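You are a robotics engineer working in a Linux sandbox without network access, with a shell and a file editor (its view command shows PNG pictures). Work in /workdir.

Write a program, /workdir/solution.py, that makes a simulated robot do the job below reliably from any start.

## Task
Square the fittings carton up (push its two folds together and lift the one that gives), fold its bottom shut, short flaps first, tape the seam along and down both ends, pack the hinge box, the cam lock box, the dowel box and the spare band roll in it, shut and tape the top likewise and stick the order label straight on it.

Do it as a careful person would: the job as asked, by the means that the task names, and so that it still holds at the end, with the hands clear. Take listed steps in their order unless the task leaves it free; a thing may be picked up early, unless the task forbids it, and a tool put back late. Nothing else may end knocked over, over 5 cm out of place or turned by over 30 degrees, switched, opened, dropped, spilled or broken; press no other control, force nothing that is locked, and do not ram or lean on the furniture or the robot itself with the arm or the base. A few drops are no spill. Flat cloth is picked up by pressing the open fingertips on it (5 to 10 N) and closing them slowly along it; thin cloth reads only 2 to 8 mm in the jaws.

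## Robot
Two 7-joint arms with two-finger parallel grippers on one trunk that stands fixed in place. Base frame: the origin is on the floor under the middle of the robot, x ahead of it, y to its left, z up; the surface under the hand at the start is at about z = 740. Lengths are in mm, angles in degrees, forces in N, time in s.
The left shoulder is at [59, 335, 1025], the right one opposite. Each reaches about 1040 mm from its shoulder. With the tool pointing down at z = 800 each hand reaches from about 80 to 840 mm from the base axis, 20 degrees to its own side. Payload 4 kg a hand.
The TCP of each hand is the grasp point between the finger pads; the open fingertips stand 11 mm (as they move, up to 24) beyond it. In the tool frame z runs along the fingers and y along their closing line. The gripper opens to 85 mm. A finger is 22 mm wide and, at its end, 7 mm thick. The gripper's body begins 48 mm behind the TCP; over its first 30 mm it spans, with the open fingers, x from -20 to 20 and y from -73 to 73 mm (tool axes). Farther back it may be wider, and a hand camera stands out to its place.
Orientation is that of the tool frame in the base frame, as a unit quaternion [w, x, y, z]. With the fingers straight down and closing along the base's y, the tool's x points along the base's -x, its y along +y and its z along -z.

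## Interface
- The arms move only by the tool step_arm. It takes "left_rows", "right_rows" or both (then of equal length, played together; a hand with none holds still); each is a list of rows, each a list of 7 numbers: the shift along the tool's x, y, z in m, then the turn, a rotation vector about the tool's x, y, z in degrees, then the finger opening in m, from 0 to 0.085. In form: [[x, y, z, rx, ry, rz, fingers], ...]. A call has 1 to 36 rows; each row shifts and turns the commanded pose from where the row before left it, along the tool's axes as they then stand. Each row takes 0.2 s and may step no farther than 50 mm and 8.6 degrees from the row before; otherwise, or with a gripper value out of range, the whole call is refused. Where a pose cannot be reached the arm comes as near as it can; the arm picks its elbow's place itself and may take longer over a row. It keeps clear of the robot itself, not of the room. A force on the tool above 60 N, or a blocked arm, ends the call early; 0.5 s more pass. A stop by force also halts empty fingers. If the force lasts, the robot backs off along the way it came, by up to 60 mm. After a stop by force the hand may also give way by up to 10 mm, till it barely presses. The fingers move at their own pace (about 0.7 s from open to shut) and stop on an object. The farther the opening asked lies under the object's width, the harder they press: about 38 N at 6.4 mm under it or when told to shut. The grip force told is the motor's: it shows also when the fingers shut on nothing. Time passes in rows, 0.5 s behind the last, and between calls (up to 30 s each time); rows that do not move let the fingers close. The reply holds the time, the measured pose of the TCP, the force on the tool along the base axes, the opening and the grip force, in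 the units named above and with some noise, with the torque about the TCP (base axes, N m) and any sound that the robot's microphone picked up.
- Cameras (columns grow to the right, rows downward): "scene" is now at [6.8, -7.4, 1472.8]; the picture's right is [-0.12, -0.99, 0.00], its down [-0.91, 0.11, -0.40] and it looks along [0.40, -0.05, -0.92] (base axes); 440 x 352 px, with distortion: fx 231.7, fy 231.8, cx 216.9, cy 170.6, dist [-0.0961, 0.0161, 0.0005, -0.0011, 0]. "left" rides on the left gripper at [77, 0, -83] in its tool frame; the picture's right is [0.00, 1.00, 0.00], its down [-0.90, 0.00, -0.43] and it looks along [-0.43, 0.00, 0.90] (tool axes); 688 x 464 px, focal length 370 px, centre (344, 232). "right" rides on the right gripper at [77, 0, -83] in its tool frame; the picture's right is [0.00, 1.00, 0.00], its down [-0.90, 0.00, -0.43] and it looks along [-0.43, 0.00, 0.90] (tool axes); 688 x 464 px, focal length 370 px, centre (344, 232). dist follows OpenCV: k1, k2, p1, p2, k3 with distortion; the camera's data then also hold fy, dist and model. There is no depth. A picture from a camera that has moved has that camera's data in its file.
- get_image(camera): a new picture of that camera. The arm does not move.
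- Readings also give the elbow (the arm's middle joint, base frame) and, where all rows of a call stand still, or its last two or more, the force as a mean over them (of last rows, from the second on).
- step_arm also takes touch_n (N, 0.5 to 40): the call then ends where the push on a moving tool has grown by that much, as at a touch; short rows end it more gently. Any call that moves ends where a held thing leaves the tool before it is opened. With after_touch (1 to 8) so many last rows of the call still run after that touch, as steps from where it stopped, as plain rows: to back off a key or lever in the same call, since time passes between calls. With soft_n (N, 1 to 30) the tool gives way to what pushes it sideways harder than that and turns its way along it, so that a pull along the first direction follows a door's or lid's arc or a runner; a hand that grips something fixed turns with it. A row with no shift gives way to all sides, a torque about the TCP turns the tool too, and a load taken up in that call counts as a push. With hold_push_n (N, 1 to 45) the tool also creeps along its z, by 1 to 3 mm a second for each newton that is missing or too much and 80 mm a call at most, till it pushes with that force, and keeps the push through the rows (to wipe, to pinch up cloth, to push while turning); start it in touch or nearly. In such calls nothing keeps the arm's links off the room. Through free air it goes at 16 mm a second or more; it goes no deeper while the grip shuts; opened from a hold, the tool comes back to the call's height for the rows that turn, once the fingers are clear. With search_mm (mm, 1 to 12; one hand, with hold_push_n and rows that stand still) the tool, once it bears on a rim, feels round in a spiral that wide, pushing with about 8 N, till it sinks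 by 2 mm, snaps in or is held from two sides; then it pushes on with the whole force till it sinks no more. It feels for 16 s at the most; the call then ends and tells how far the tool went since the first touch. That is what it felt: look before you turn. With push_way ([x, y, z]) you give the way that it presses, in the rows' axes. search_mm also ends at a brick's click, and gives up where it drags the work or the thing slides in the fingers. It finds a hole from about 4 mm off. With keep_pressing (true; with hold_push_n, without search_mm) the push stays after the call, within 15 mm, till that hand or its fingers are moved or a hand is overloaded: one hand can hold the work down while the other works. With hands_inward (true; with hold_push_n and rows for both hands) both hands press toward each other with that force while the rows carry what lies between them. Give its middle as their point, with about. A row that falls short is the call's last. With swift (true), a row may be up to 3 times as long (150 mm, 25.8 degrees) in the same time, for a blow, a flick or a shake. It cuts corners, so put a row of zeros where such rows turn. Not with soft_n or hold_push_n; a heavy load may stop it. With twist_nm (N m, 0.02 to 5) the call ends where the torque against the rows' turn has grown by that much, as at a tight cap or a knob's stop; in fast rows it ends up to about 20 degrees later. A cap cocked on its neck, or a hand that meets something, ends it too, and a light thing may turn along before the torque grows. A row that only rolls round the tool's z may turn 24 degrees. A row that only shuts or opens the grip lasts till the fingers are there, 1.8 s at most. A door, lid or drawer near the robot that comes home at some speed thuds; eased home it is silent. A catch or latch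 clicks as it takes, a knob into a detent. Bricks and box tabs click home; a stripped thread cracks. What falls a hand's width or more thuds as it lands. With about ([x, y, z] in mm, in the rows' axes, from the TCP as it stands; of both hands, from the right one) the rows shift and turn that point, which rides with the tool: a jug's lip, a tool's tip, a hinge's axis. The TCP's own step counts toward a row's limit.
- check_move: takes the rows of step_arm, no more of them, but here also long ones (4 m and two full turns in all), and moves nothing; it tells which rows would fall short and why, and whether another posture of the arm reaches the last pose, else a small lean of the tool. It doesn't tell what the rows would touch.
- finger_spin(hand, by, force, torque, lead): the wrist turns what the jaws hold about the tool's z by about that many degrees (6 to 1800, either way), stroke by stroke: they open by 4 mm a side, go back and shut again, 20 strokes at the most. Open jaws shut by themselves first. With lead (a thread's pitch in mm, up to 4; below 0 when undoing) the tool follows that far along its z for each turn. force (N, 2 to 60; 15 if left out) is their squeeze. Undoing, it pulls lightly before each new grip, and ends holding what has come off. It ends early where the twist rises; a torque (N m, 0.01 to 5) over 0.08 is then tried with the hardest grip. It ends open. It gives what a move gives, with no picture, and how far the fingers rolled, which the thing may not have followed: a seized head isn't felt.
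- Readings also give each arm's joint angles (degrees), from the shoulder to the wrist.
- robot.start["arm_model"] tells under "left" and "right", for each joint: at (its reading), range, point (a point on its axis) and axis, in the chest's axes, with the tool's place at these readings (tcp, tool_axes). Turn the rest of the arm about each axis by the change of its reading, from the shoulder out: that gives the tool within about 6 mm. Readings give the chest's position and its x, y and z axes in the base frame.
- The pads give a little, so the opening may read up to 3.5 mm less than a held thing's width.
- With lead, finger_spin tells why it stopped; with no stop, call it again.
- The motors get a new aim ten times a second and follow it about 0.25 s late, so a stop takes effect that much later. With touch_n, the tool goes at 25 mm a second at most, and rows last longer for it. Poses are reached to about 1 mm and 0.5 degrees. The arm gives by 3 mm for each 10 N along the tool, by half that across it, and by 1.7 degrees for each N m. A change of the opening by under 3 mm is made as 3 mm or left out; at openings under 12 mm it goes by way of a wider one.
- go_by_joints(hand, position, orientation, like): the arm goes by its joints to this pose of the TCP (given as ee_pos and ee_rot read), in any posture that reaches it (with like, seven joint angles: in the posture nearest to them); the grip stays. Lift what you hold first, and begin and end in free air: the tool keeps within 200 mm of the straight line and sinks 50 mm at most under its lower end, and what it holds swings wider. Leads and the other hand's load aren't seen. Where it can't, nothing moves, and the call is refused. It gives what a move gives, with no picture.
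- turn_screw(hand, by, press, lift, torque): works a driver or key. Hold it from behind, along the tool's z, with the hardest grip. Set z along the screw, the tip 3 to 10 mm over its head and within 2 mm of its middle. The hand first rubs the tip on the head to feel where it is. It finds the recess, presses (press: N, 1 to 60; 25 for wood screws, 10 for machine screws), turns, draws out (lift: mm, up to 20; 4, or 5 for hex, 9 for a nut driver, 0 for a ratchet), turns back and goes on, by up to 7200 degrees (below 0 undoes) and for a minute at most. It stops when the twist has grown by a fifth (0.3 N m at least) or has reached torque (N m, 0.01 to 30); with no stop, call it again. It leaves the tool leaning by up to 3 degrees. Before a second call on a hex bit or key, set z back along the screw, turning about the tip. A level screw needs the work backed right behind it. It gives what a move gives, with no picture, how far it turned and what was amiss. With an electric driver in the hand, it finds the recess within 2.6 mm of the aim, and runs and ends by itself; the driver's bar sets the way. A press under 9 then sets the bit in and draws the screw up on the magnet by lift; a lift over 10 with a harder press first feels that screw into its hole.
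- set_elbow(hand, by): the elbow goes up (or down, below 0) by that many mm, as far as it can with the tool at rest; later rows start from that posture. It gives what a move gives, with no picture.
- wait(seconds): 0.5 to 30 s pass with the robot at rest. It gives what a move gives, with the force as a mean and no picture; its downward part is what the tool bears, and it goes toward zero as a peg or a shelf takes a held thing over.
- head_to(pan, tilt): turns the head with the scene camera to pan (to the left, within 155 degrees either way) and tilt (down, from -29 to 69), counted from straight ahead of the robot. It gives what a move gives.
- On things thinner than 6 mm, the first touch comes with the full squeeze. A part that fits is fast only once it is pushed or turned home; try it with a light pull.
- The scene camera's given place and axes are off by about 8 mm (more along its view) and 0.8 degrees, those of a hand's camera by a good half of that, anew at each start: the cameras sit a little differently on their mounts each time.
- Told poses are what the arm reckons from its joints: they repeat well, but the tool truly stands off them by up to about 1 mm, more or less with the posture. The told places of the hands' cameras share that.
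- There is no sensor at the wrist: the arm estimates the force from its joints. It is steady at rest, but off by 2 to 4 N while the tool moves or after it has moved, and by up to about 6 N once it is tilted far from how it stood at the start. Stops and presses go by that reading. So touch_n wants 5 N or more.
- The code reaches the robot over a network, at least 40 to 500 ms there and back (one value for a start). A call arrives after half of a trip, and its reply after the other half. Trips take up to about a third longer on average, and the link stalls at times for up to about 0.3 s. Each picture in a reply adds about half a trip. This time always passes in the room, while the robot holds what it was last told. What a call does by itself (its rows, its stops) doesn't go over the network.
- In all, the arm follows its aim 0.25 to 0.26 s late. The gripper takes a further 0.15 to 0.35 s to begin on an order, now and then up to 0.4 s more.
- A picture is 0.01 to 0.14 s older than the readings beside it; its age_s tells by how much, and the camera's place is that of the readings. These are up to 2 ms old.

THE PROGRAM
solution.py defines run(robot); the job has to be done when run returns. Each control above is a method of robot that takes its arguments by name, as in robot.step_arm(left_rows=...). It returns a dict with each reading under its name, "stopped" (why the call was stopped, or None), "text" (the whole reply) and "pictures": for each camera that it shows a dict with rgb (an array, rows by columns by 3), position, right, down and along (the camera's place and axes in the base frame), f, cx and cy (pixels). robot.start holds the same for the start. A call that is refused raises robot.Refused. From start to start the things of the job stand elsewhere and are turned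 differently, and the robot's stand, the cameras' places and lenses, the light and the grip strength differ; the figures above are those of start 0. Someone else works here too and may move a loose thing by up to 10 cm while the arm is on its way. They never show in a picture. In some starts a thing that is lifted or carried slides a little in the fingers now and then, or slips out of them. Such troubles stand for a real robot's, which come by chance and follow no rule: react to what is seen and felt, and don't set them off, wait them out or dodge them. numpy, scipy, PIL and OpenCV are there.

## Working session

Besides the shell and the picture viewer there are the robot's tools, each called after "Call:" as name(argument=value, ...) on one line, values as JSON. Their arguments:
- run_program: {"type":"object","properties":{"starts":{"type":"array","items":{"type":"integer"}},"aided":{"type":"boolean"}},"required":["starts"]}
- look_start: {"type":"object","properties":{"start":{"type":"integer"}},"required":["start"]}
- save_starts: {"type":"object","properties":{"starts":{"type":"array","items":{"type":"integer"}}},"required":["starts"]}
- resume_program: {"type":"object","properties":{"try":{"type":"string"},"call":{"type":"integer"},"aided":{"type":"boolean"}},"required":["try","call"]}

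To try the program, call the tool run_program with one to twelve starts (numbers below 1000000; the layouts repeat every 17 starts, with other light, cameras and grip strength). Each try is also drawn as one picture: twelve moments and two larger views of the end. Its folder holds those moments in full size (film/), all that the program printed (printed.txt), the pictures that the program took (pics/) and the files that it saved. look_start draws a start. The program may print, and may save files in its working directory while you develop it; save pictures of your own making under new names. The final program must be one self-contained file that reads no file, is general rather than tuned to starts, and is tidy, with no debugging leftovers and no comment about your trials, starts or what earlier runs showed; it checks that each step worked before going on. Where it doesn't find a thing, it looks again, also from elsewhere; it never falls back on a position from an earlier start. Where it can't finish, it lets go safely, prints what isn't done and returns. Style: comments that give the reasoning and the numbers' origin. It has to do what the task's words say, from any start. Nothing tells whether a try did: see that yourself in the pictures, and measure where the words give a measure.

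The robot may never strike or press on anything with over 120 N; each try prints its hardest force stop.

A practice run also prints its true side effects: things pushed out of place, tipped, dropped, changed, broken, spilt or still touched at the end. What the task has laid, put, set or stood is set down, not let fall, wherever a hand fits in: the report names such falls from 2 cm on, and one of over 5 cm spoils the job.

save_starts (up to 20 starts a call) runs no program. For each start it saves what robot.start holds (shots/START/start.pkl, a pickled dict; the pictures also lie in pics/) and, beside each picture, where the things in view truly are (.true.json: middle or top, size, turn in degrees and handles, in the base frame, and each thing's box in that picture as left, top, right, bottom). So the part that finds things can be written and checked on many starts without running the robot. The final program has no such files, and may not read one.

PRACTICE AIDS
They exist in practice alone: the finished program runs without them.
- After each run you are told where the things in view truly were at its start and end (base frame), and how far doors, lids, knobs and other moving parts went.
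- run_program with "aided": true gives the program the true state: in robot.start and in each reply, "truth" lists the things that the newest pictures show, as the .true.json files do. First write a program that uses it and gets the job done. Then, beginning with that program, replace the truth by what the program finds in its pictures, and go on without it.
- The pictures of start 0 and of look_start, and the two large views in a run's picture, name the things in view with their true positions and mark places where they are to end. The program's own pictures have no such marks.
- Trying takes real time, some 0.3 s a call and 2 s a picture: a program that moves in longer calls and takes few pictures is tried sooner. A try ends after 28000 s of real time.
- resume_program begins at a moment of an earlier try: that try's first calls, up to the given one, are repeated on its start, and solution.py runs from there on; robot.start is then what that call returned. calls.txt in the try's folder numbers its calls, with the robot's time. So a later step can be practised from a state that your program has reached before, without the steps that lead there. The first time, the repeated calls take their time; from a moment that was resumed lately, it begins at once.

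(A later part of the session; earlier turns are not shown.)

```bash
cd /workdir && sed -n 112,409p src/job.py; sed -n 596,615p src/eyes.py; sed -n 345,395p src/eyes.py; cat res.sh ev.sh mk.sh
```

```text
MISHAPS = (Trouble, LookupError, ValueError, ArithmeticError, cv2.error)    # the others: from a scene that makes no sense
# Folded short flaps and tape hardly change the outline, and neither suffers from being done twice.
REPEATABLE = (2, 4, 7, 9)
TRIES = 9       # for each step; packing alone has four things that may slip


class Job:
    """The form that the carton is in tells which step comes next."""

    def __init__(self, robot):
        self.body = Body(robot)
        self.eyes = Eyes(self.body)
        self.stage, self.surveyed, self.labelled = 0, False, False
        self.across = self.spot = self.gun_home = self.label_way = None
        self.tape_good, self.checked, self.retaped = False, [], []
        self.maybe_inside, self.lost, self.flaws, self.failures = [], [], [], [0] * len(FORMS)
        self.steps = [
            ('square the carton up', self.square), ('stand it bottom up', self.flip),
            ('fold the short bottom flaps', self.short_flaps), ('fold the long bottom flaps', self.long_flaps),
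            ('tape the bottom', self.tape), ('turn it over', self.turn_over), ('stand it upright', self.flip),
            ('pack it and fold the short top flaps', self.pack), ('fold the long top flaps', self.long_flaps),
            ('tape the top', self.tape), ('stick the label on', self.label)]

    def enter(self, stage, place=None):
        """Notes the form that a step has left the carton in; the next look checks it."""
        eyes, self.stage = self.eyes, stage
        eyes.note(CARTON, place or eyes.place[CARTON], FORMS[stage])
        eyes.stances[CARTON] = [FORMS[stage]]
        eyes.seen.discard(CARTON)

    def loose_goods(self):
        return [name for name in GOODS if name in self.eyes.place]

    def work_zone(self):
        return np.vstack([flip_zone(self.across), discs([self.spot], TURNING)])

    def clear(self, zone):
        """Sets aside the goods that lie in the zone, or that could not be picked up past the open carton."""
        body, eyes = self.body, self.eyes
        carton = np.vstack([dots(s) for s in FORMS[7].at(self.across.but(z=ON_BOTTOM))])
        in_the_way = [name for name in self.loose_goods() if clearance(zone, eyes.points(name)) < 0
                      or self.stage <= 7 and pick_poses(body, eyes, name, carton)[0] < 8]
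        for name in sorted(in_the_way, key=lambda n: -pick_poses(body, eyes, n, eyes.others(n))[0]):
            park(body, eyes, RIGHT)
            take_good(body, eyes, name)
            set_aside(body, eyes, np.vstack([zone, discs([self.across], TURNING + 35)]))

    def square(self):
        body, eyes = self.body, self.eyes
        if not self.surveyed:
            survey(body, eyes)
            missing = find(body, eyes, GUN, LABEL, *GOODS)
            expect(not missing, 'not in sight: ' + ', '.join(missing))
            expect(look_over(body, eyes, GUN) > LIKELY, f'the {GUN} is not as expected')
            self.surveyed, self.gun_home = True, eyes.place[GUN]
        self.across, self.spot = work_spots(body, eyes, self.gun_home)
        flat = eyes.place[CARTON]
        goal = squaring_place(body, eyes, self.across)
        self.clear(np.vstack([squaring_zone(flat, goal, self.across), self.work_zone()]))
        if goal is not flat:
            drag(body, eyes, goal)
        square_up(body, eyes)
        self.enter(1, squared(eyes.place[CARTON]))

    def flip(self):
        body, eyes, start = self.body, self.eyes, self.eyes.place[CARTON]
        # If it has tumbled so that its taped end is the near one, the flip stands it bottom up again.
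        stage = 5 if self.stage == 6 and abs(wrap(start.yaw + 90)) > 90 else self.stage + 1
        end = self.across.but(z=FORMS[stage].height)
        if Carry(body, start, end, True, True).margin < 15:
            swing(body, eyes, self.across)
        carry(body, eyes, end, flip=True)
        self.enter(stage, end)

    def short_flaps(self):
        swing(self.body, self.eyes, self.across)
        fold_short_flaps(self.body, self.eyes)
        self.enter(self.stage + 1)

    def long_flaps(self):
        swing(self.body, self.eyes, self.spot)
        fold_long_flaps(self.body, self.eyes)
        self.enter(self.stage + 1)

    def tape(self, again=False):
        body, eyes = self.body, self.eyes
        swing(body, eyes, self.spot)
        box = hold_shut(body, eyes)
        take_gun(body, eyes)
        self.tape_good = False
        self.tape_good = tape_seam(body, eyes, box) or again        # over tape, the sounds tell nothing
        if not again:
            self.enter(self.stage + 1)
        if self.tape_good:      # the sounds tell that it is shut better than a picture does
            eyes.seen.add(CARTON)
        self.put_gun_down()
        self.fetch_gun()

    def check_tape(self):
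        """Tapes the seam again, twice at most, if it did not sound right or shows bare card."""
        while self.stage not in self.checked:
            good = self.tape_good and seam_covered(self.body, self.eyes)
            if good or self.retaped.count(self.stage) == 2:
                self.checked.append(self.stage)
                self.flaws += ['the tape does not cover the whole seam'] * (not good)
            else:
                self.retaped.append(self.stage)
                self.tape(again=True)

    def turn_over(self):
        self.check_tape()
        swing(self.body, self.eyes, self.across)
        self.flip()

    def make_way(self, gap):
        """Slides the carton off a thing that has landed beside it; gap tells the fingers' room from given obstacles."""
        body, eyes, box = self.body, self.eyes, self.eyes.place[CARTON]
        walls, others = eyes.points(CARTON)[1:], eyes.others(CARTON)[::3]

        def merit(shift):
            return min(gap(walls + shift), 10) + min(cdist((walls + shift)[::4], others).min(), 20) - norm(shift) / 30

        shifts = [far * heading(way) for far in (50, 90, 130) for way in range(0, 360, 30)]
        shifts = [s for s in shifts if eyes.room(box.middle + s) > 85
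                  and Carry(body, box, Place(*box.middle + s, box.yaw), abs(wrap(box.yaw, 180)) > 47, False).margin > 0]
        expect(shifts, 'there is no room to move the carton')
        swing(body, eyes, Place(*box.middle + max(shifts, key=merit), box.yaw))

    def make_room(self, name):
        """A good that slipped may have landed too near another or the carton for the fingers."""
        body, eyes = self.body, self.eyes

        def gap(obstacles):
            return pick_poses(body, eyes, name, obstacles)[0]

        if gap(eyes.others(name)) > 0:
            return
        neighbour = max([CARTON, *self.loose_goods()], key=lambda other: gap(eyes.others(name, other)) - 99 * (other == name))
        if neighbour == CARTON:
            self.make_way(gap)
            neighbour = name
        take_good(body, eyes, neighbour)
        set_aside(body, eyes, discs([self.across], TURNING + 35))
        swing(body, eyes, self.across)

    def put_gun_down(self):
        """Back in its place if the right hand holds it the right way up; else plate down on a free spot, to be taken anew."""
        body, eyes = self.body, self.eyes
        hand = LEFT if body.carrying.get(LEFT) == GUN else RIGHT
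        if body.grasp.quarter == 2:
            hand = hand_gun_over(body, eyes, hand)
        home = hand == RIGHT and body.grasp.quarter == 0 and body.arm[hand].room(body.grasp.laying(self.gun_home, 110)) > -10
        if lay_gun(body, eyes, hand, self.gun_home if home else free_gun_spot(body, eyes, hand)) and home:
            eyes.note(GUN, self.gun_home, GUN_MODEL)
            if eyes.look(GUN, hand) or look_over(body, eyes, GUN):
                return
            del eyes.place[GUN]
        park(body, eyes, hand)

    def gun_is_home(self):
        return GUN in self.eyes.place and self.eyes.model[GUN] is GUN_MODEL

    def fetch_gun(self):
        """Brings a gun that has fallen back to its place. Where it can't be gripped, it is dragged first."""
        body, eyes = self.body, self.eyes
        for _ in range(6):
            if self.gun_is_home():
                return
            find_fallen_gun(body, eyes)
            if pick_gun_up(body, eyes):
                self.put_gun_down()
            else:
                drag_gun(body, eyes)
        raise Trouble('the tape gun is not back in its place')

    def locate(self, *names):
        """Finds these things anew. A good that shows inside the open carton is packed; so is one that slipped over it
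        and does not show outside. Returns those that are not found."""
        eyes = self.eyes
        missing = find(self.body, eyes, *names)
        for name in set(names) & set(GOODS):
            inside = (name in self.maybe_inside if name in missing
                      else self.stage == 7 and self.over_carton(eyes.place[name].middle, 0))
            self.lost = [other for other in self.lost if other != name] + [name] * (name in missing and not inside)
            if inside or name in missing:
                eyes.place.pop(name, None)
        return missing

    def over_carton(self, point, margin):
        box = self.eyes.place[CARTON]
        return abs((point - box.middle) @ box.u) < HALF_LENGTH + margin and abs((point - box.middle) @ box.w) < HALF_WIDTH + margin

    def pack_loose_goods(self):
        body, eyes = self.body, self.eyes
        for name in self.loose_goods():
            self.make_room(name)
            body.fly(right=watch_pose(body, eyes.place[CARTON]))
            take_good(body, eyes, name)
            try:
                put_good(body, eyes)
            except Slipped:
                if self.over_carton(body.pose(LEFT)[0], 60):
                    self.maybe_inside.append(name)
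                raise

    def pack(self):
        swing(self.body, self.eyes, self.across)
        self.pack_loose_goods()
        if self.lost:       # they may have been hidden by the others
            self.locate(*self.lost)
            self.pack_loose_goods()
        self.short_flaps()

    def label(self):
        body, eyes = self.body, self.eyes
        if LEFT not in body.carrying and (self.label_way is None or not find_label(body, eyes)):
            self.check_tape()
            swing(body, eyes, label_spot(body, eyes.place[CARTON].facing(0), -70))
            self.label_way = take_label(body, eyes)
        if LEFT in body.carrying:
            stick_label(body, eyes, self.label_way)
            park(body, eyes, LEFT)
        label = find_label(body, eyes)
        expect(label, 'the label is not on the carton')
        press_label(body, label)
        self.labelled = True
        self.flaws += ['the label is not straight'] * bool(abs(wrap(label.yaw - eyes.place[CARTON].yaw, 180)) > 8)

    def let_go(self):
        """Backs both hands off whatever they touch, lays down the gun or a good, and parks."""
        body, eyes = self.body, self.eyes
        body.aim = {h: (*body.pose(h), body.aim[h][2] if h in body.carrying else body.opening(h)) for h in HANDS}
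        for h in sorted(HANDS, key=lambda h: -body.aim[h][0][2]):
            if h not in body.carrying and body.opening(h) < 30 and body.now[h + '_grip_force'] > 8:
                body.grip(h, body.opening(h) + 12)
            p, R, _ = body.aim[h]
            back = p - 35 * R[:, 2] * (h not in body.carrying)
            up = max(0, 1060 + 120 * (body.carrying.get(h) == GUN) - p[2])
            with suppress(FellShort):
                body.move(mm=20, **{h: [(back, R), body.arm[h].within_reach((back + up * Z, R))]})
        park(body, eyes, LEFT)
        if GUN in body.carrying.values():
            self.put_gun_down()
        park(body, eyes, RIGHT)
        if body.carrying.get(LEFT) in GOODS:
            set_aside(body, eyes, self.work_zone())

    def take_stock(self):
        """Finds out how things stand: the last step may have failed, or done its work all the same."""
        eyes, stage = self.eyes, self.stage
        if not self.surveyed:
            return
        # Each step begins with a look, so it either has not begun or started from the right form.
        begun = CARTON in eyes.seen
        packing = stage == 7 and self.loose_goods()
        eyes.stances[CARTON] = FORMS[stage:stage + 2 - bool(packing)] if begun else FORMS[stage - 1:stage + 1]
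        if FORMS[6] in eyes.stances[CARTON] or stage == 7 and len(self.loose_goods()) == len(GOODS):
            eyes.stances[CARTON] = FORMS[5:8]       # it may have tumbled either way in a flip
        missing = self.locate(CARTON, *[GUN] * self.gun_is_home(), *self.loose_goods(), *[LABEL] * (self.label_way is None))
        expect(CARTON not in missing, 'the carton is in none of the forms that it should have')
        found = FORMS.index(eyes.model[CARTON])
        if found < stage or not (begun and stage in REPEATABLE):
            self.stage, eyes.stances[CARTON] = found, [FORMS[found]]
        if GUN in missing:
            del eyes.place[GUN]
        if self.failures[-1] < 4:       # the label needs no gun
            self.fetch_gun()
        if 0 < self.stage < 7:
            self.clear(self.work_zone())

    def run(self):
        sound = True
        while not self.labelled:
            stage = self.stage
            try:
                if not sound:
                    self.let_go()
                    self.take_stock()
                    sound, stage = True, self.stage
                self.steps[stage][1]()
            except MISHAPS as trouble:
                print(f'Trying to {self.steps[stage][0]}: {trouble}.')
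                sound = False
                self.failures[stage] += 1
                if self.failures[stage] == TRIES:
                    break
        try:
            self.let_go()
        except MISHAPS as trouble:
            print(f'Clearing the hands: {trouble}.')
        undone = [] if self.labelled else [name for name, _ in self.steps[self.stage:]]
        undone += self.flaws + [f'the {name} was dropped and not found again' for name in self.lost]
        undone += [f'the {GUN} is not back in its place'] * (self.surveyed and not self.gun_is_home())
        print('Not done: ' + '; '.join(undone) + '.' if undone else 'The carton is packed, taped and labelled.')


def run(robot):
    Job(robot).run()
    def unmoved(self, name, *cameras):
        """Whether the thing shows where it was noted; the note stays as it is."""
        noted = self.place[name], self.model[name], self.values[name]
        there = self.look(name, *cameras) and self.place[name].near(noted[0], 8, 5)
        self.note(name, *noted)
        return there

    def slide(self, hand, colour, solids, spread, camera):
        """How a thing has slid between the pads, where solids tell in the tool's axes how it should lie:
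        along x and z, and turned about y. None if it does not show. A shift along y is the camera's error."""
        p, R = self.body.pose(hand)

        def slid(dx, dz, turn, dy):
            return [p + (s @ turned(Y, turn).T + (dx, dy, dz)) @ R.T for s in solids]

        view, model = self.view(camera), Model(colour, slid, 0, 360, (0, 0, 0, 0), spread, [(0, 0, 12, 0), (0, 0, -12, 0)])
        _, values, share, looks = fit(model, Place(0, 0, 0, 0), [view], [view.hidden], (), (14, 8, 4, 3, 2), (1e-3,) * 3)
        return values[:3] if share > .4 and looks > 20 else None       # part of its outline may be against a like colour

    def calibrate(self, views):
    return kind('brown', solids, height, period, (0, *angles), (7 if sagging else 3 if other_end_open else .5, *spread), sagging)


# The upper layer of the flat carton: the back wall, and the left wall that rises to it.
FLAT = Model('brown', [sheet((-35, FOLD), (-48, 48), (12.5, 12.5)), sheet((-32, FOLD - 4), (-124.5, 124.5), (12.5, 12.5)),
                       sheet((-FOLD, -35), (-44, 44), (7, 12)), sheet((4 - FOLD, -38), (-122, 122), (7, 12))])
# The flaps are open, then the short ones creased, then the long ones, then all taped; creases spring back by 40 %.
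FLAP_ANGLES = ((0, 0), (78, 0), (75, 53), (90, 90))
# The carton's forms in the order of the job.
FORMS = [FLAT, carton_model(ON_SIDE), *[carton_model(ON_FLAPS, *angles) for angles in FLAP_ANGLES],
         carton_model(ON_SIDE, other_end_open=False), *[carton_model(ON_BOTTOM, *angles, False) for angles in FLAP_ANGLES]]

# The gun lies on its side plate, with u toward its nose and its origin under the place where it is gripped.
ROLL, HANDLE = drum(74.5, 27, 54, (7, 55)), block((-114.5, 15), (-10.5, 10.5), (16, 43))
FREE_TAPE, NOSE = prism(((124, 48), (156, -35)), (7, 55)), drum(178, -30, 16, (0, 58))
PLATE = prism(((-3, -17), (-3, 40), (110, 41), (192, -33), (183, -44)), (2,))
GUN_MODEL = Model('orange', [ROLL, HANDLE], period=360, extras=[FREE_TAPE, NOSE])
HANDLE_AXIS = 29.5


class FallenGun(Model):
    """The gun as it may lie or lean after a fall: by the height of its handle, its pitch, and its roll about the handle."""

    def __init__(self, *stance):
        super().__init__(GUN_MODEL.colour, lambda *values: self.turn([ROLL, HANDLE, FREE_TAPE], *values), period=360,
                         values=stance, spread=(12, 12, 18), extras=self.turn([NOSE, PLATE], *stance))

    @classmethod
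    def on_table(cls, pitch, roll, feet=(ROLL, HANDLE, NOSE)):
        return cls(-np.vstack(cls.turn(feet, 0, pitch, roll))[:, 2].min(), pitch, roll)

    @staticmethod
    def turn(parts, height, pitch, roll):
        return [(part - HANDLE_AXIS * Z) @ (turned(Y, pitch) @ turned(X, roll)).T + height * Z for part in parts]

    def hides(self, view, place, values):
        plate, (foot, top) = (place.put(part) for part in self.turn([PLATE, prism([(75, 0)], (2, 3))], *values))
        return view.draw([plate], 2) if (view.position - foot) @ (top - foot) < 0 else 0


# The label juts out toward -u from the liner on its dispenser, which helps to find it.
LABEL_MODEL = Model('white', [sheet((-45, 45), (-30, 30), (0, 0))], TABLE + 75)
LINER_MODEL = Model('white', [sheet((-45, 45), (-30, 30), (0, 0)), sheet((4, 95), (-50, 50), (0, 0))], TABLE + 75, 360,
                    extras=[block((6, 98), (-53, 53), (-75, 0))])

SCENE = 'scene'
TABLE_WIDTH, LEAFLET_WIDTH = 1200, 430      # the leaflet is an A3 sheet
USED_DEPTH = 540    # of the table; what lies farther back is out of reach
SEEN, LIKELY, SURE = .5, .6, .72    # shares of a thing's outline; the first can be met by chance


#!/bin/bash
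# res.sh run call [extra src]: solution.py that resumes from that state
cd /workdir; r=$1; c=$2; shift; shift
echo "STATE = $(cat runs/$r/state$c.txt)" > src/state.py; ./mk.sh core eyes skills job dbg state "$@"
#!/bin/bash
# ev.sh dir pattern [after] [before]
sed 's/ *#.*//; s/the commanded pose.*//; s/the force on the tool changed by as much as was asked/TOUCH/; s/ cpu.*//' /workdir/runs/$1/log.txt | grep -E -A${3:-0} -B${4:-0} "$2" | cut -c1-${W:-190}
#!/bin/bash
cd /workdir; cat $(for f in "$@"; do echo src/$f.py; done) > solution.py; python3 -m py_compile solution.py
```

```bash
cd /workdir && cat src/dbg.py && ./mk.sh core eyes skills job dbg
```

```text
# ---------------------------------------------------------------- debug layer
import sys, time, traceback, pickle
LOG = open('log.txt', 'w')
def log(*a):
    print(*[np.round(x, 1) if isinstance(x, (np.ndarray, float)) else x for x in a], file=LOG, flush=True)
TRUTH = {}
def ts(b):
    t = b.now.get('truth', [])
    if isinstance(t, dict): t = t['things']
    t = {x['name'].replace('fittings carton ', '').replace('fittings ', ''): x for x in t}
    TRUTH.clear(); TRUTH.update(t); c = t.get('carton')
    if not t: return ''
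    o = '%d,%d,%d y%d t%d ' % (*c['centre'], c['yaw'], c['tilt']) if c else ''
    g = lambda n: '%d' % t[n]['now'] if n in t else '.'
    o += 'W ' + ' '.join(g(w + ' wall') for w in ('left', 'right', 'back'))
    for e in ('bottom', 'top'):
        o += ' ' + e[0].upper() + ' ' + ' '.join(g('%s %s flap' % (w, e)) for w in ('left', 'right', 'front', 'back'))
    return o
_call = Body.call
Body.force = lambda self, hand: vec(*self.now[hand + '_wrist_force'])
NCALL = [0]
F = lambda v: '[' + ' '.join('%.0f' % x for x in v) + ']'
def _where(depth=2):
    fr = sys._getframe(depth)
    while fr.f_code.co_name in ('move', 'shift', 'grip', 'fly', 'wait', '<lambda>', 'feel', 'approach', 'views_from', 'view', 'look', '<listcomp>', 'press', 'park'): fr = fr.f_back
    return '%s:%d' % (fr.f_code.co_name, fr.f_lineno)
def _dbg_call(self, name, **kw):
    try:
        r = _call(self, name, **kw)
    except Refusal as e:
        log('REFUSED', _where(), str(e)[:300]); raise
    except Slipped as e:
        NCALL[0] += 1; log(NCALL[0], _where(), 'SLIPPED', self.now['stopped']); raise
    NCALL[0] += 1
    t = ts(self)
    if name != 'get_image':
        hs = [h for h in HANDS if h + '_rows' in kw or kw.get('hand') == h]
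        log(NCALL[0], _where(), 'J' * (name == 'go_by_joints'), *['%s%s e%s F%s g%.0f/%.0f' % (h[0], F(self.pose(h)[0]), F(self.lag(h)), F(self.force(h)), self.opening(h), self.now[h + '_grip_force']) for h in hs],
            '|', t, *re.findall('heard:(.*)', r['text']), 'STOP ' + r['stopped'][:130] if r['stopped'] else '', '#', 't%d' % self.now['time_s'], *[F(self.joints(h)) for h in hs])
    return r
Body.call = _dbg_call
def _true_place(name):
    t = TRUTH.get({GUN: 'red tape gun'}.get(name, name))
    if not t: return None
    p = Place(*t['centre'], t['yaw'])
    if name == GUN: return Place(*p.at(-39, -18.4), p.yaw)
    if name == LABEL: return p.but(yaw=p.yaw + 90)
    if name == CARTON: return Place(*TRUTH['inside']['top'], p.yaw) if 'inside' in TRUTH else None
    return p
def _overlay(tag, views, solids):
    ims = []
    for v in views:
        im = np.ascontiguousarray(np.clip(v.rgb * 140, 0, 255).astype(np.uint8)[..., ::-1])
        im[v.hidden > 0] = im[v.hidden > 0] * .8
        for s in solids:
            if v.local(s)[:, 2].min() > 5:
                cv2.polylines(im, [cv2.convexHull(np.int32(v.project(s) * 8))], True, (0, 255, 0), 1, cv2.LINE_AA, 3)
        ims.append(cv2.resize(im, (im.shape[1] * 464 // im.shape[0], 464)))
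    cv2.imwrite('o%03d_%s.jpg' % (NCALL[0], tag), np.hstack(ims), [cv2.IMWRITE_JPEG_QUALITY, 80])
_see, _match, SHARES = Eyes.see, Eyes.match, []
def _dbg_match(self, *a):
    r = _match(self, *a); SHARES.append(r[0]); return r
def _dbg_see(self, name, views):
    SHARES.clear(); t0 = time.process_time(); last = self.place.get(name)
    ok = _see(self, name, views)
    p, t = self.place.get(name), _true_place(name)
    log('  see', name[:6], ok, '+'.join(v.name[0] for v in views), 'sh', F(100 * vec(*SHARES))[:40], *(['%s y%.1f' % (F(p.middle), p.yaw), 'form %d' % FORMS.index(self.model[name]) if name == CARTON else '', F(self.values[name]) if self.values[name] is not None and len(self.values[name]) else ''] if p else []),
        'moved %s %.0f' % (F((p.middle - last.middle)[:2]), wrap(p.yaw - last.yaw, 180)) if last else '',
        'err %s %.1f' % (F((p.middle - t.middle)[:2]), wrap(p.yaw - t.yaw, 180)) if p and t else '', 'cpu %.1f' % (time.process_time() - t0))
    if name == CARTON or not ok or len(views) < 3:
        _overlay(name[:3] + ('' if ok else '_NO'), views, self.solids(name) if p else [])
    return ok
Eyes.see, Eyes.match = _dbg_see, _dbg_match
_fit = fit
def fit(model, place, views, hidden, *a, **k):
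    r = _fit(model, place, views, hidden, *a, **k)
    who = sys._getframe(1).f_code.co_name
    if who in ('<listcomp>', 'slide', 'find_label', 'calibrate'):
        log('  fit', who, F(r[0].middle), r[0].yaw, r[1], r[2] * 100, r[3]); _overlay('fit', views, model.at(r[0], r[1]))
    return r
def _wrap(name):
    f = globals()[name]
    def g(*a, **k):
        r = f(*a, **k)
        log('  ->', name, *[(F(x.middle) + ' y%.0f' % x.yaw) if isinstance(x, Place) else x for x in (r if isinstance(r, tuple) else [r])]); return r
    globals()[name] = g
for _n in ('tape_seam', 'seam_covered', 'find_label', 'free_gun_spot', 'pick_gun_up', 'work_spots', 'squaring_place', 'gun_slide', 'label_spot'): _wrap(_n)
_print = print
def _stage_print(*a, **k):
    _print(*a, **k)
    if 'file' not in k:
        _print('!!', *a, file=LOG, flush=True)
        if sys.exc_info()[1] and not isinstance(sys.exc_info()[1], Trouble): _print('!! BUG', traceback.format_exc(), file=LOG, flush=True)
print = _stage_print
_gs = gun_slide
def gun_slide(eyes):
    hand = RIGHT; r = _gs(eyes); eyes.body.call('get_image', camera=SCENE) if TRUTH else 0; t = TRUTH.get('red tape gun')
    if t and t.get('handles'):
        p, R = eyes.body.pose(hand); c, h = (vec(*t['centre']) - p) @ R, (vec(*t['handles'][0]) - p) @ R
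        log('  true gun: dx %.1f' % (c[0] - 39), 'z at centre %.1f' % (c[2] - 8), 'turn %.1f' % -math.degrees((c[2] - h[2]) / 93))
    return r
def _flat(x):
    if isinstance(x, Place): return ('P', *x.middle.tolist(), float(x.yaw))
    if isinstance(x, np.ndarray): return ('A', x.tolist())
    if isinstance(x, dict): return {k: _flat(v) for k, v in x.items()}
    if isinstance(x, (list, tuple)): return type(x)(_flat(v) for v in x)
    return x.item() if isinstance(x, np.generic) else x
def _unflat(x):
    if isinstance(x, tuple) and x and x[0] == 'P': return Place(*x[1:])
    if isinstance(x, tuple) and x and x[0] == 'A': return np.array(x[1])
    if isinstance(x, dict): return {k: _unflat(v) for k, v in x.items()}
    if isinstance(x, (list, tuple)): return type(x)(_unflat(v) for v in x)
    return x
_sfg = Eyes.see_fallen_gun
def _dbg_sfg(self, views, near, *a):
    SHARES.clear(); t0 = time.process_time(); ok = _sfg(self, views, near, *a); t = TRUTH.get('red tape gun')
    log('  fallen', ok, 'near', F(near), 'sh', F(100 * vec(*sorted(SHARES)[::-1][:5])), *([F(self.place[GUN].middle), 'y%.0f' % wrap(self.place[GUN].yaw), F(self.model[GUN].values)] if ok else []),
        'true %s y%d t%s' % (F(t['centre']), t['yaw'], t.get('tilt')) if t else '', 'cpu %.1f' % (time.process_time() - t0))
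    _overlay('fal' + ('' if ok else '_NO'), views, self.solids(GUN) if ok else [])
    return ok
Eyes.see_fallen_gun = _dbg_sfg
_lg = lift_gun
def lift_gun(body, eyes, hand, grasp):
    log('  lift', hand, grasp.quarter, grasp.pitch); _lg(body, eyes, hand, grasp)
def dump(job):
    e, b = job.eyes, job.body
    ids = {n: (FORMS.index(m) if n == CARTON else 0 if n == GUN else e.stances[n].index(m)) for n, m in e.model.items()}
    open('state%d.txt' % NCALL[0], 'w').write(repr(_flat(dict(job={k: v for k, v in vars(job).items() if k not in ('body', 'eyes', 'steps')}, ids=ids,
                     eyes={k: v for k, v in vars(e).items() if k not in ('body', 'stances', 'model', 'seen')},
                     aim=b.aim, carrying=b.carrying, width=b.width, wall=b.arm[RIGHT].wall, call=NCALL[0]))))
STATE = None
def restore(job):
    s, e, b = _unflat(STATE), job.eyes, job.body
    vars(job).update(s['job']); vars(e).update(s['eyes']); NCALL[0] = s['call']
    for n, k in s['ids'].items(): e.model[n] = FORMS[k] if n == CARTON else e.stances[n][k]
    b.grasp = USUAL
    b.width = s.get('width', {h: b.opening(h) for h in s['carrying']}); e.level = e.level * np.ones(3)
    e.stances[CARTON] = [e.model[CARTON]]; e.seen = set(e.model); job.stage = s['ids'][CARTON]
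    b.carrying, b.arm[RIGHT].wall = s['carrying'], s['wall']
    b.aim = {h: (*b.pose(h), s['aim'][h][2]) for h in HANDS}
def run(robot):
    job = Job(robot)
    if STATE: restore(job)
    def logged(name, f):
        def g():
            log('==', job.stage, name, 'call', NCALL[0]); dump(job); f()
        return g
    job.steps = [(n, logged(n, f)) for n, f in job.steps]
    try:
        job.run()
    except Exception:
        log(traceback.format_exc()); raise
    finally:
        log('table', job.eyes.front, job.eyes.right, job.eyes.left, job.eyes.leaflet, {k: np.round(v, 1).tolist() for k, v in job.eyes.error.items()})
```

Call:
run_program(starts=[253], aided=true)

```text
start 253: the program ran to its end; ended at 2383 s after 818 calls; force stops 0; side effects: none; picture: runs/072_start253/film.png
truly, at the start (base frame, mm): fittings carton middle [528.0, 55.0, 742.0], turned -87.0 degrees; hinge box middle [788.0, 189.0, 757.0], turned 3.0 degrees; fittings carton inside top [485.0, 53.0, 818.0], turned -87.0 degrees; cam lock box middle [637.0, 233.0, 755.0], turned -61.0 degrees; dowel box middle [769.0, 91.0, 756.0], turned -174.0 degrees; spare band roll middle [527.0, 336.0, 751.0], turned 178.0 degrees; order label middle [555.0, -514.0, 815.0], turned -71.0 degrees; fittings carton back wall middle [535.0, -95.0, 751.0], turned to 178.0 degrees (shut 90.0, open 0.0); fittings carton back bottom flap middle [449.0, -99.0, 751.0], turned to 0.0 degrees (shut 90.0, open 0.0); fittings carton back top flap middle [621.0, -90.0, 751.0], turned to 0.0 degrees (shut 90.0, open 0.0); fittings carton front bottom flap middle [441.0, 51.0, 742.0], turned to 0.0 degrees (shut 90.0, open 0.0); fittings carton front top flap middle [614.0, 60.0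, 742.0], turned to 0.0 degrees (shut 90.0, open 0.0); fittings carton left wall middle [526.0, 90.0, 748.0], turned to 2.0 degrees (shut 90.0, open 0.0); fittings carton left bottom flap middle [443.0, 86.0, 748.0], turned to 0.0 degrees (shut 90.0, open 0.0); red tape gun middle [652.0, -331.0, 769.0], turned 1.0 degrees; fittings carton left top flap middle [608.0, 94.0, 748.0], turned to 0.0 degrees (shut 90.0, open 0.0)
truly, at the end (base frame, mm): fittings carton middle [572.0, 72.0, 864.0], turned -21.0 degrees; hinge box middle [722.0, 415.0, 757.0], turned 180.0 degrees; fittings carton inside top [599.0, 144.0, 906.0], turned -21.0 degrees; cam lock box middle [604.0, 428.0, 755.0], turned 180.0 degrees; dowel box middle [795.0, 320.0, 756.0], turned -180.0 degrees; spare band roll middle [509.0, 416.0, 751.0], turned 178.0 degrees; order label middle [555.0, -514.0, 815.0], turned -71.0 degrees; fittings carton left bottom flap middle [530.0, 170.0, 910.0], turned to 87.2 degrees (shut 90.0, open 0.0); fittings carton back bottom flap middle [616.0, 187.0, 935.0], turned to 52.9 degrees (shut 90.0, open 0.0); fittings carton left wall middle [495.0, 184.0, 864.0], turned to 89.9 degrees (shut 90.0, open 0.0); fittings carton back wall middle [626.0, 216.0, 864.0], turned to 90.1 degrees (shut 90.0, open 0.0); fittings carton front bottom flap middle [582.0, 101.0, 935.0], turned to 52.7 degrees (shut 90.0, open 0.0); fittings carton right bottom flap middle [668.0, 118.0, 910.0], turned to 87.2 degrees (shut 90.0, open 0.0); fittings carton left top flap middle [494.0, 184.0, 782.0], turned to -0.0 degrees (shut 90.0, open 0.0); order label dispenser middle [603.0, -498.0, 777.0], turned -71.0 degrees; fittings carton right wall middle [704.0, 105.0, 864.0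], turned to 89.9 degrees (shut 90.0, open 0.0)
truly, parts that move: fittings carton back wall turns from 90 (shut) to 0 (open) degrees: 178 at the start, 45 to 178 on the way, 90.1 at the end; fittings carton back bottom flap turns from 90 (shut) to 0 (open) degrees: 0 at the start, 0 to 90.3 on the way, 52.9 at the end; fittings carton back top flap turns from 90 (shut) to 0 (open) degrees: 0 at the start, -0.2 to 1.3 on the way, 0.9 at the end; fittings carton front bottom flap turns from 90 (shut) to 0 (open) degrees: 0 at the start, 0 to 90.6 on the way, 52.7 at the end; fittings carton front top flap turns from 90 (shut) to 0 (open) degrees: 0 at the start, -0.3 to 5.8 on the way, 1.5 at the end; fittings carton left wall turns from 90 (shut) to 0 (open) degrees: 2 at the start, 2 to 135 on the way, 89.9 at the end; fittings carton left bottom flap turns from 90 (shut) to 0 (open) degrees: 0 at the start, 0 to 124.1 on the way, 87.2 at the end; fittings carton left top flap turns from 90 (shut) to 0 (open) degrees: 0 at the start, 0 to 0 on the way, -0 at the end
Trying to tape the bottom: the tape gun has slid in the fingers.
Trying to tape the bottom: the tape gun has slid in the fingers.
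Trying to tape the bottom: the tape gun has slid in the fingers.
Trying to tape the bottom: the tape gun has slid in the fingers.
Trying to tape the bottom: the tape gun has slid in the fingers.
Trying to tape the bottom: the tape gun has slid in the fingers.
Trying to tape the bottom: the tape gun has slid in the fingers.
Trying to tape the bottom: the tape gun has slid in the fingers.
Trying to tape the bottom: the tape gun has slid in the fingers.
Not done: tape the bottom; turn it over; stand it upright; pack it and fold the short top flaps; fold the long top flaps; tape the top; stick the label on; the tape gun is not back in its place.
```

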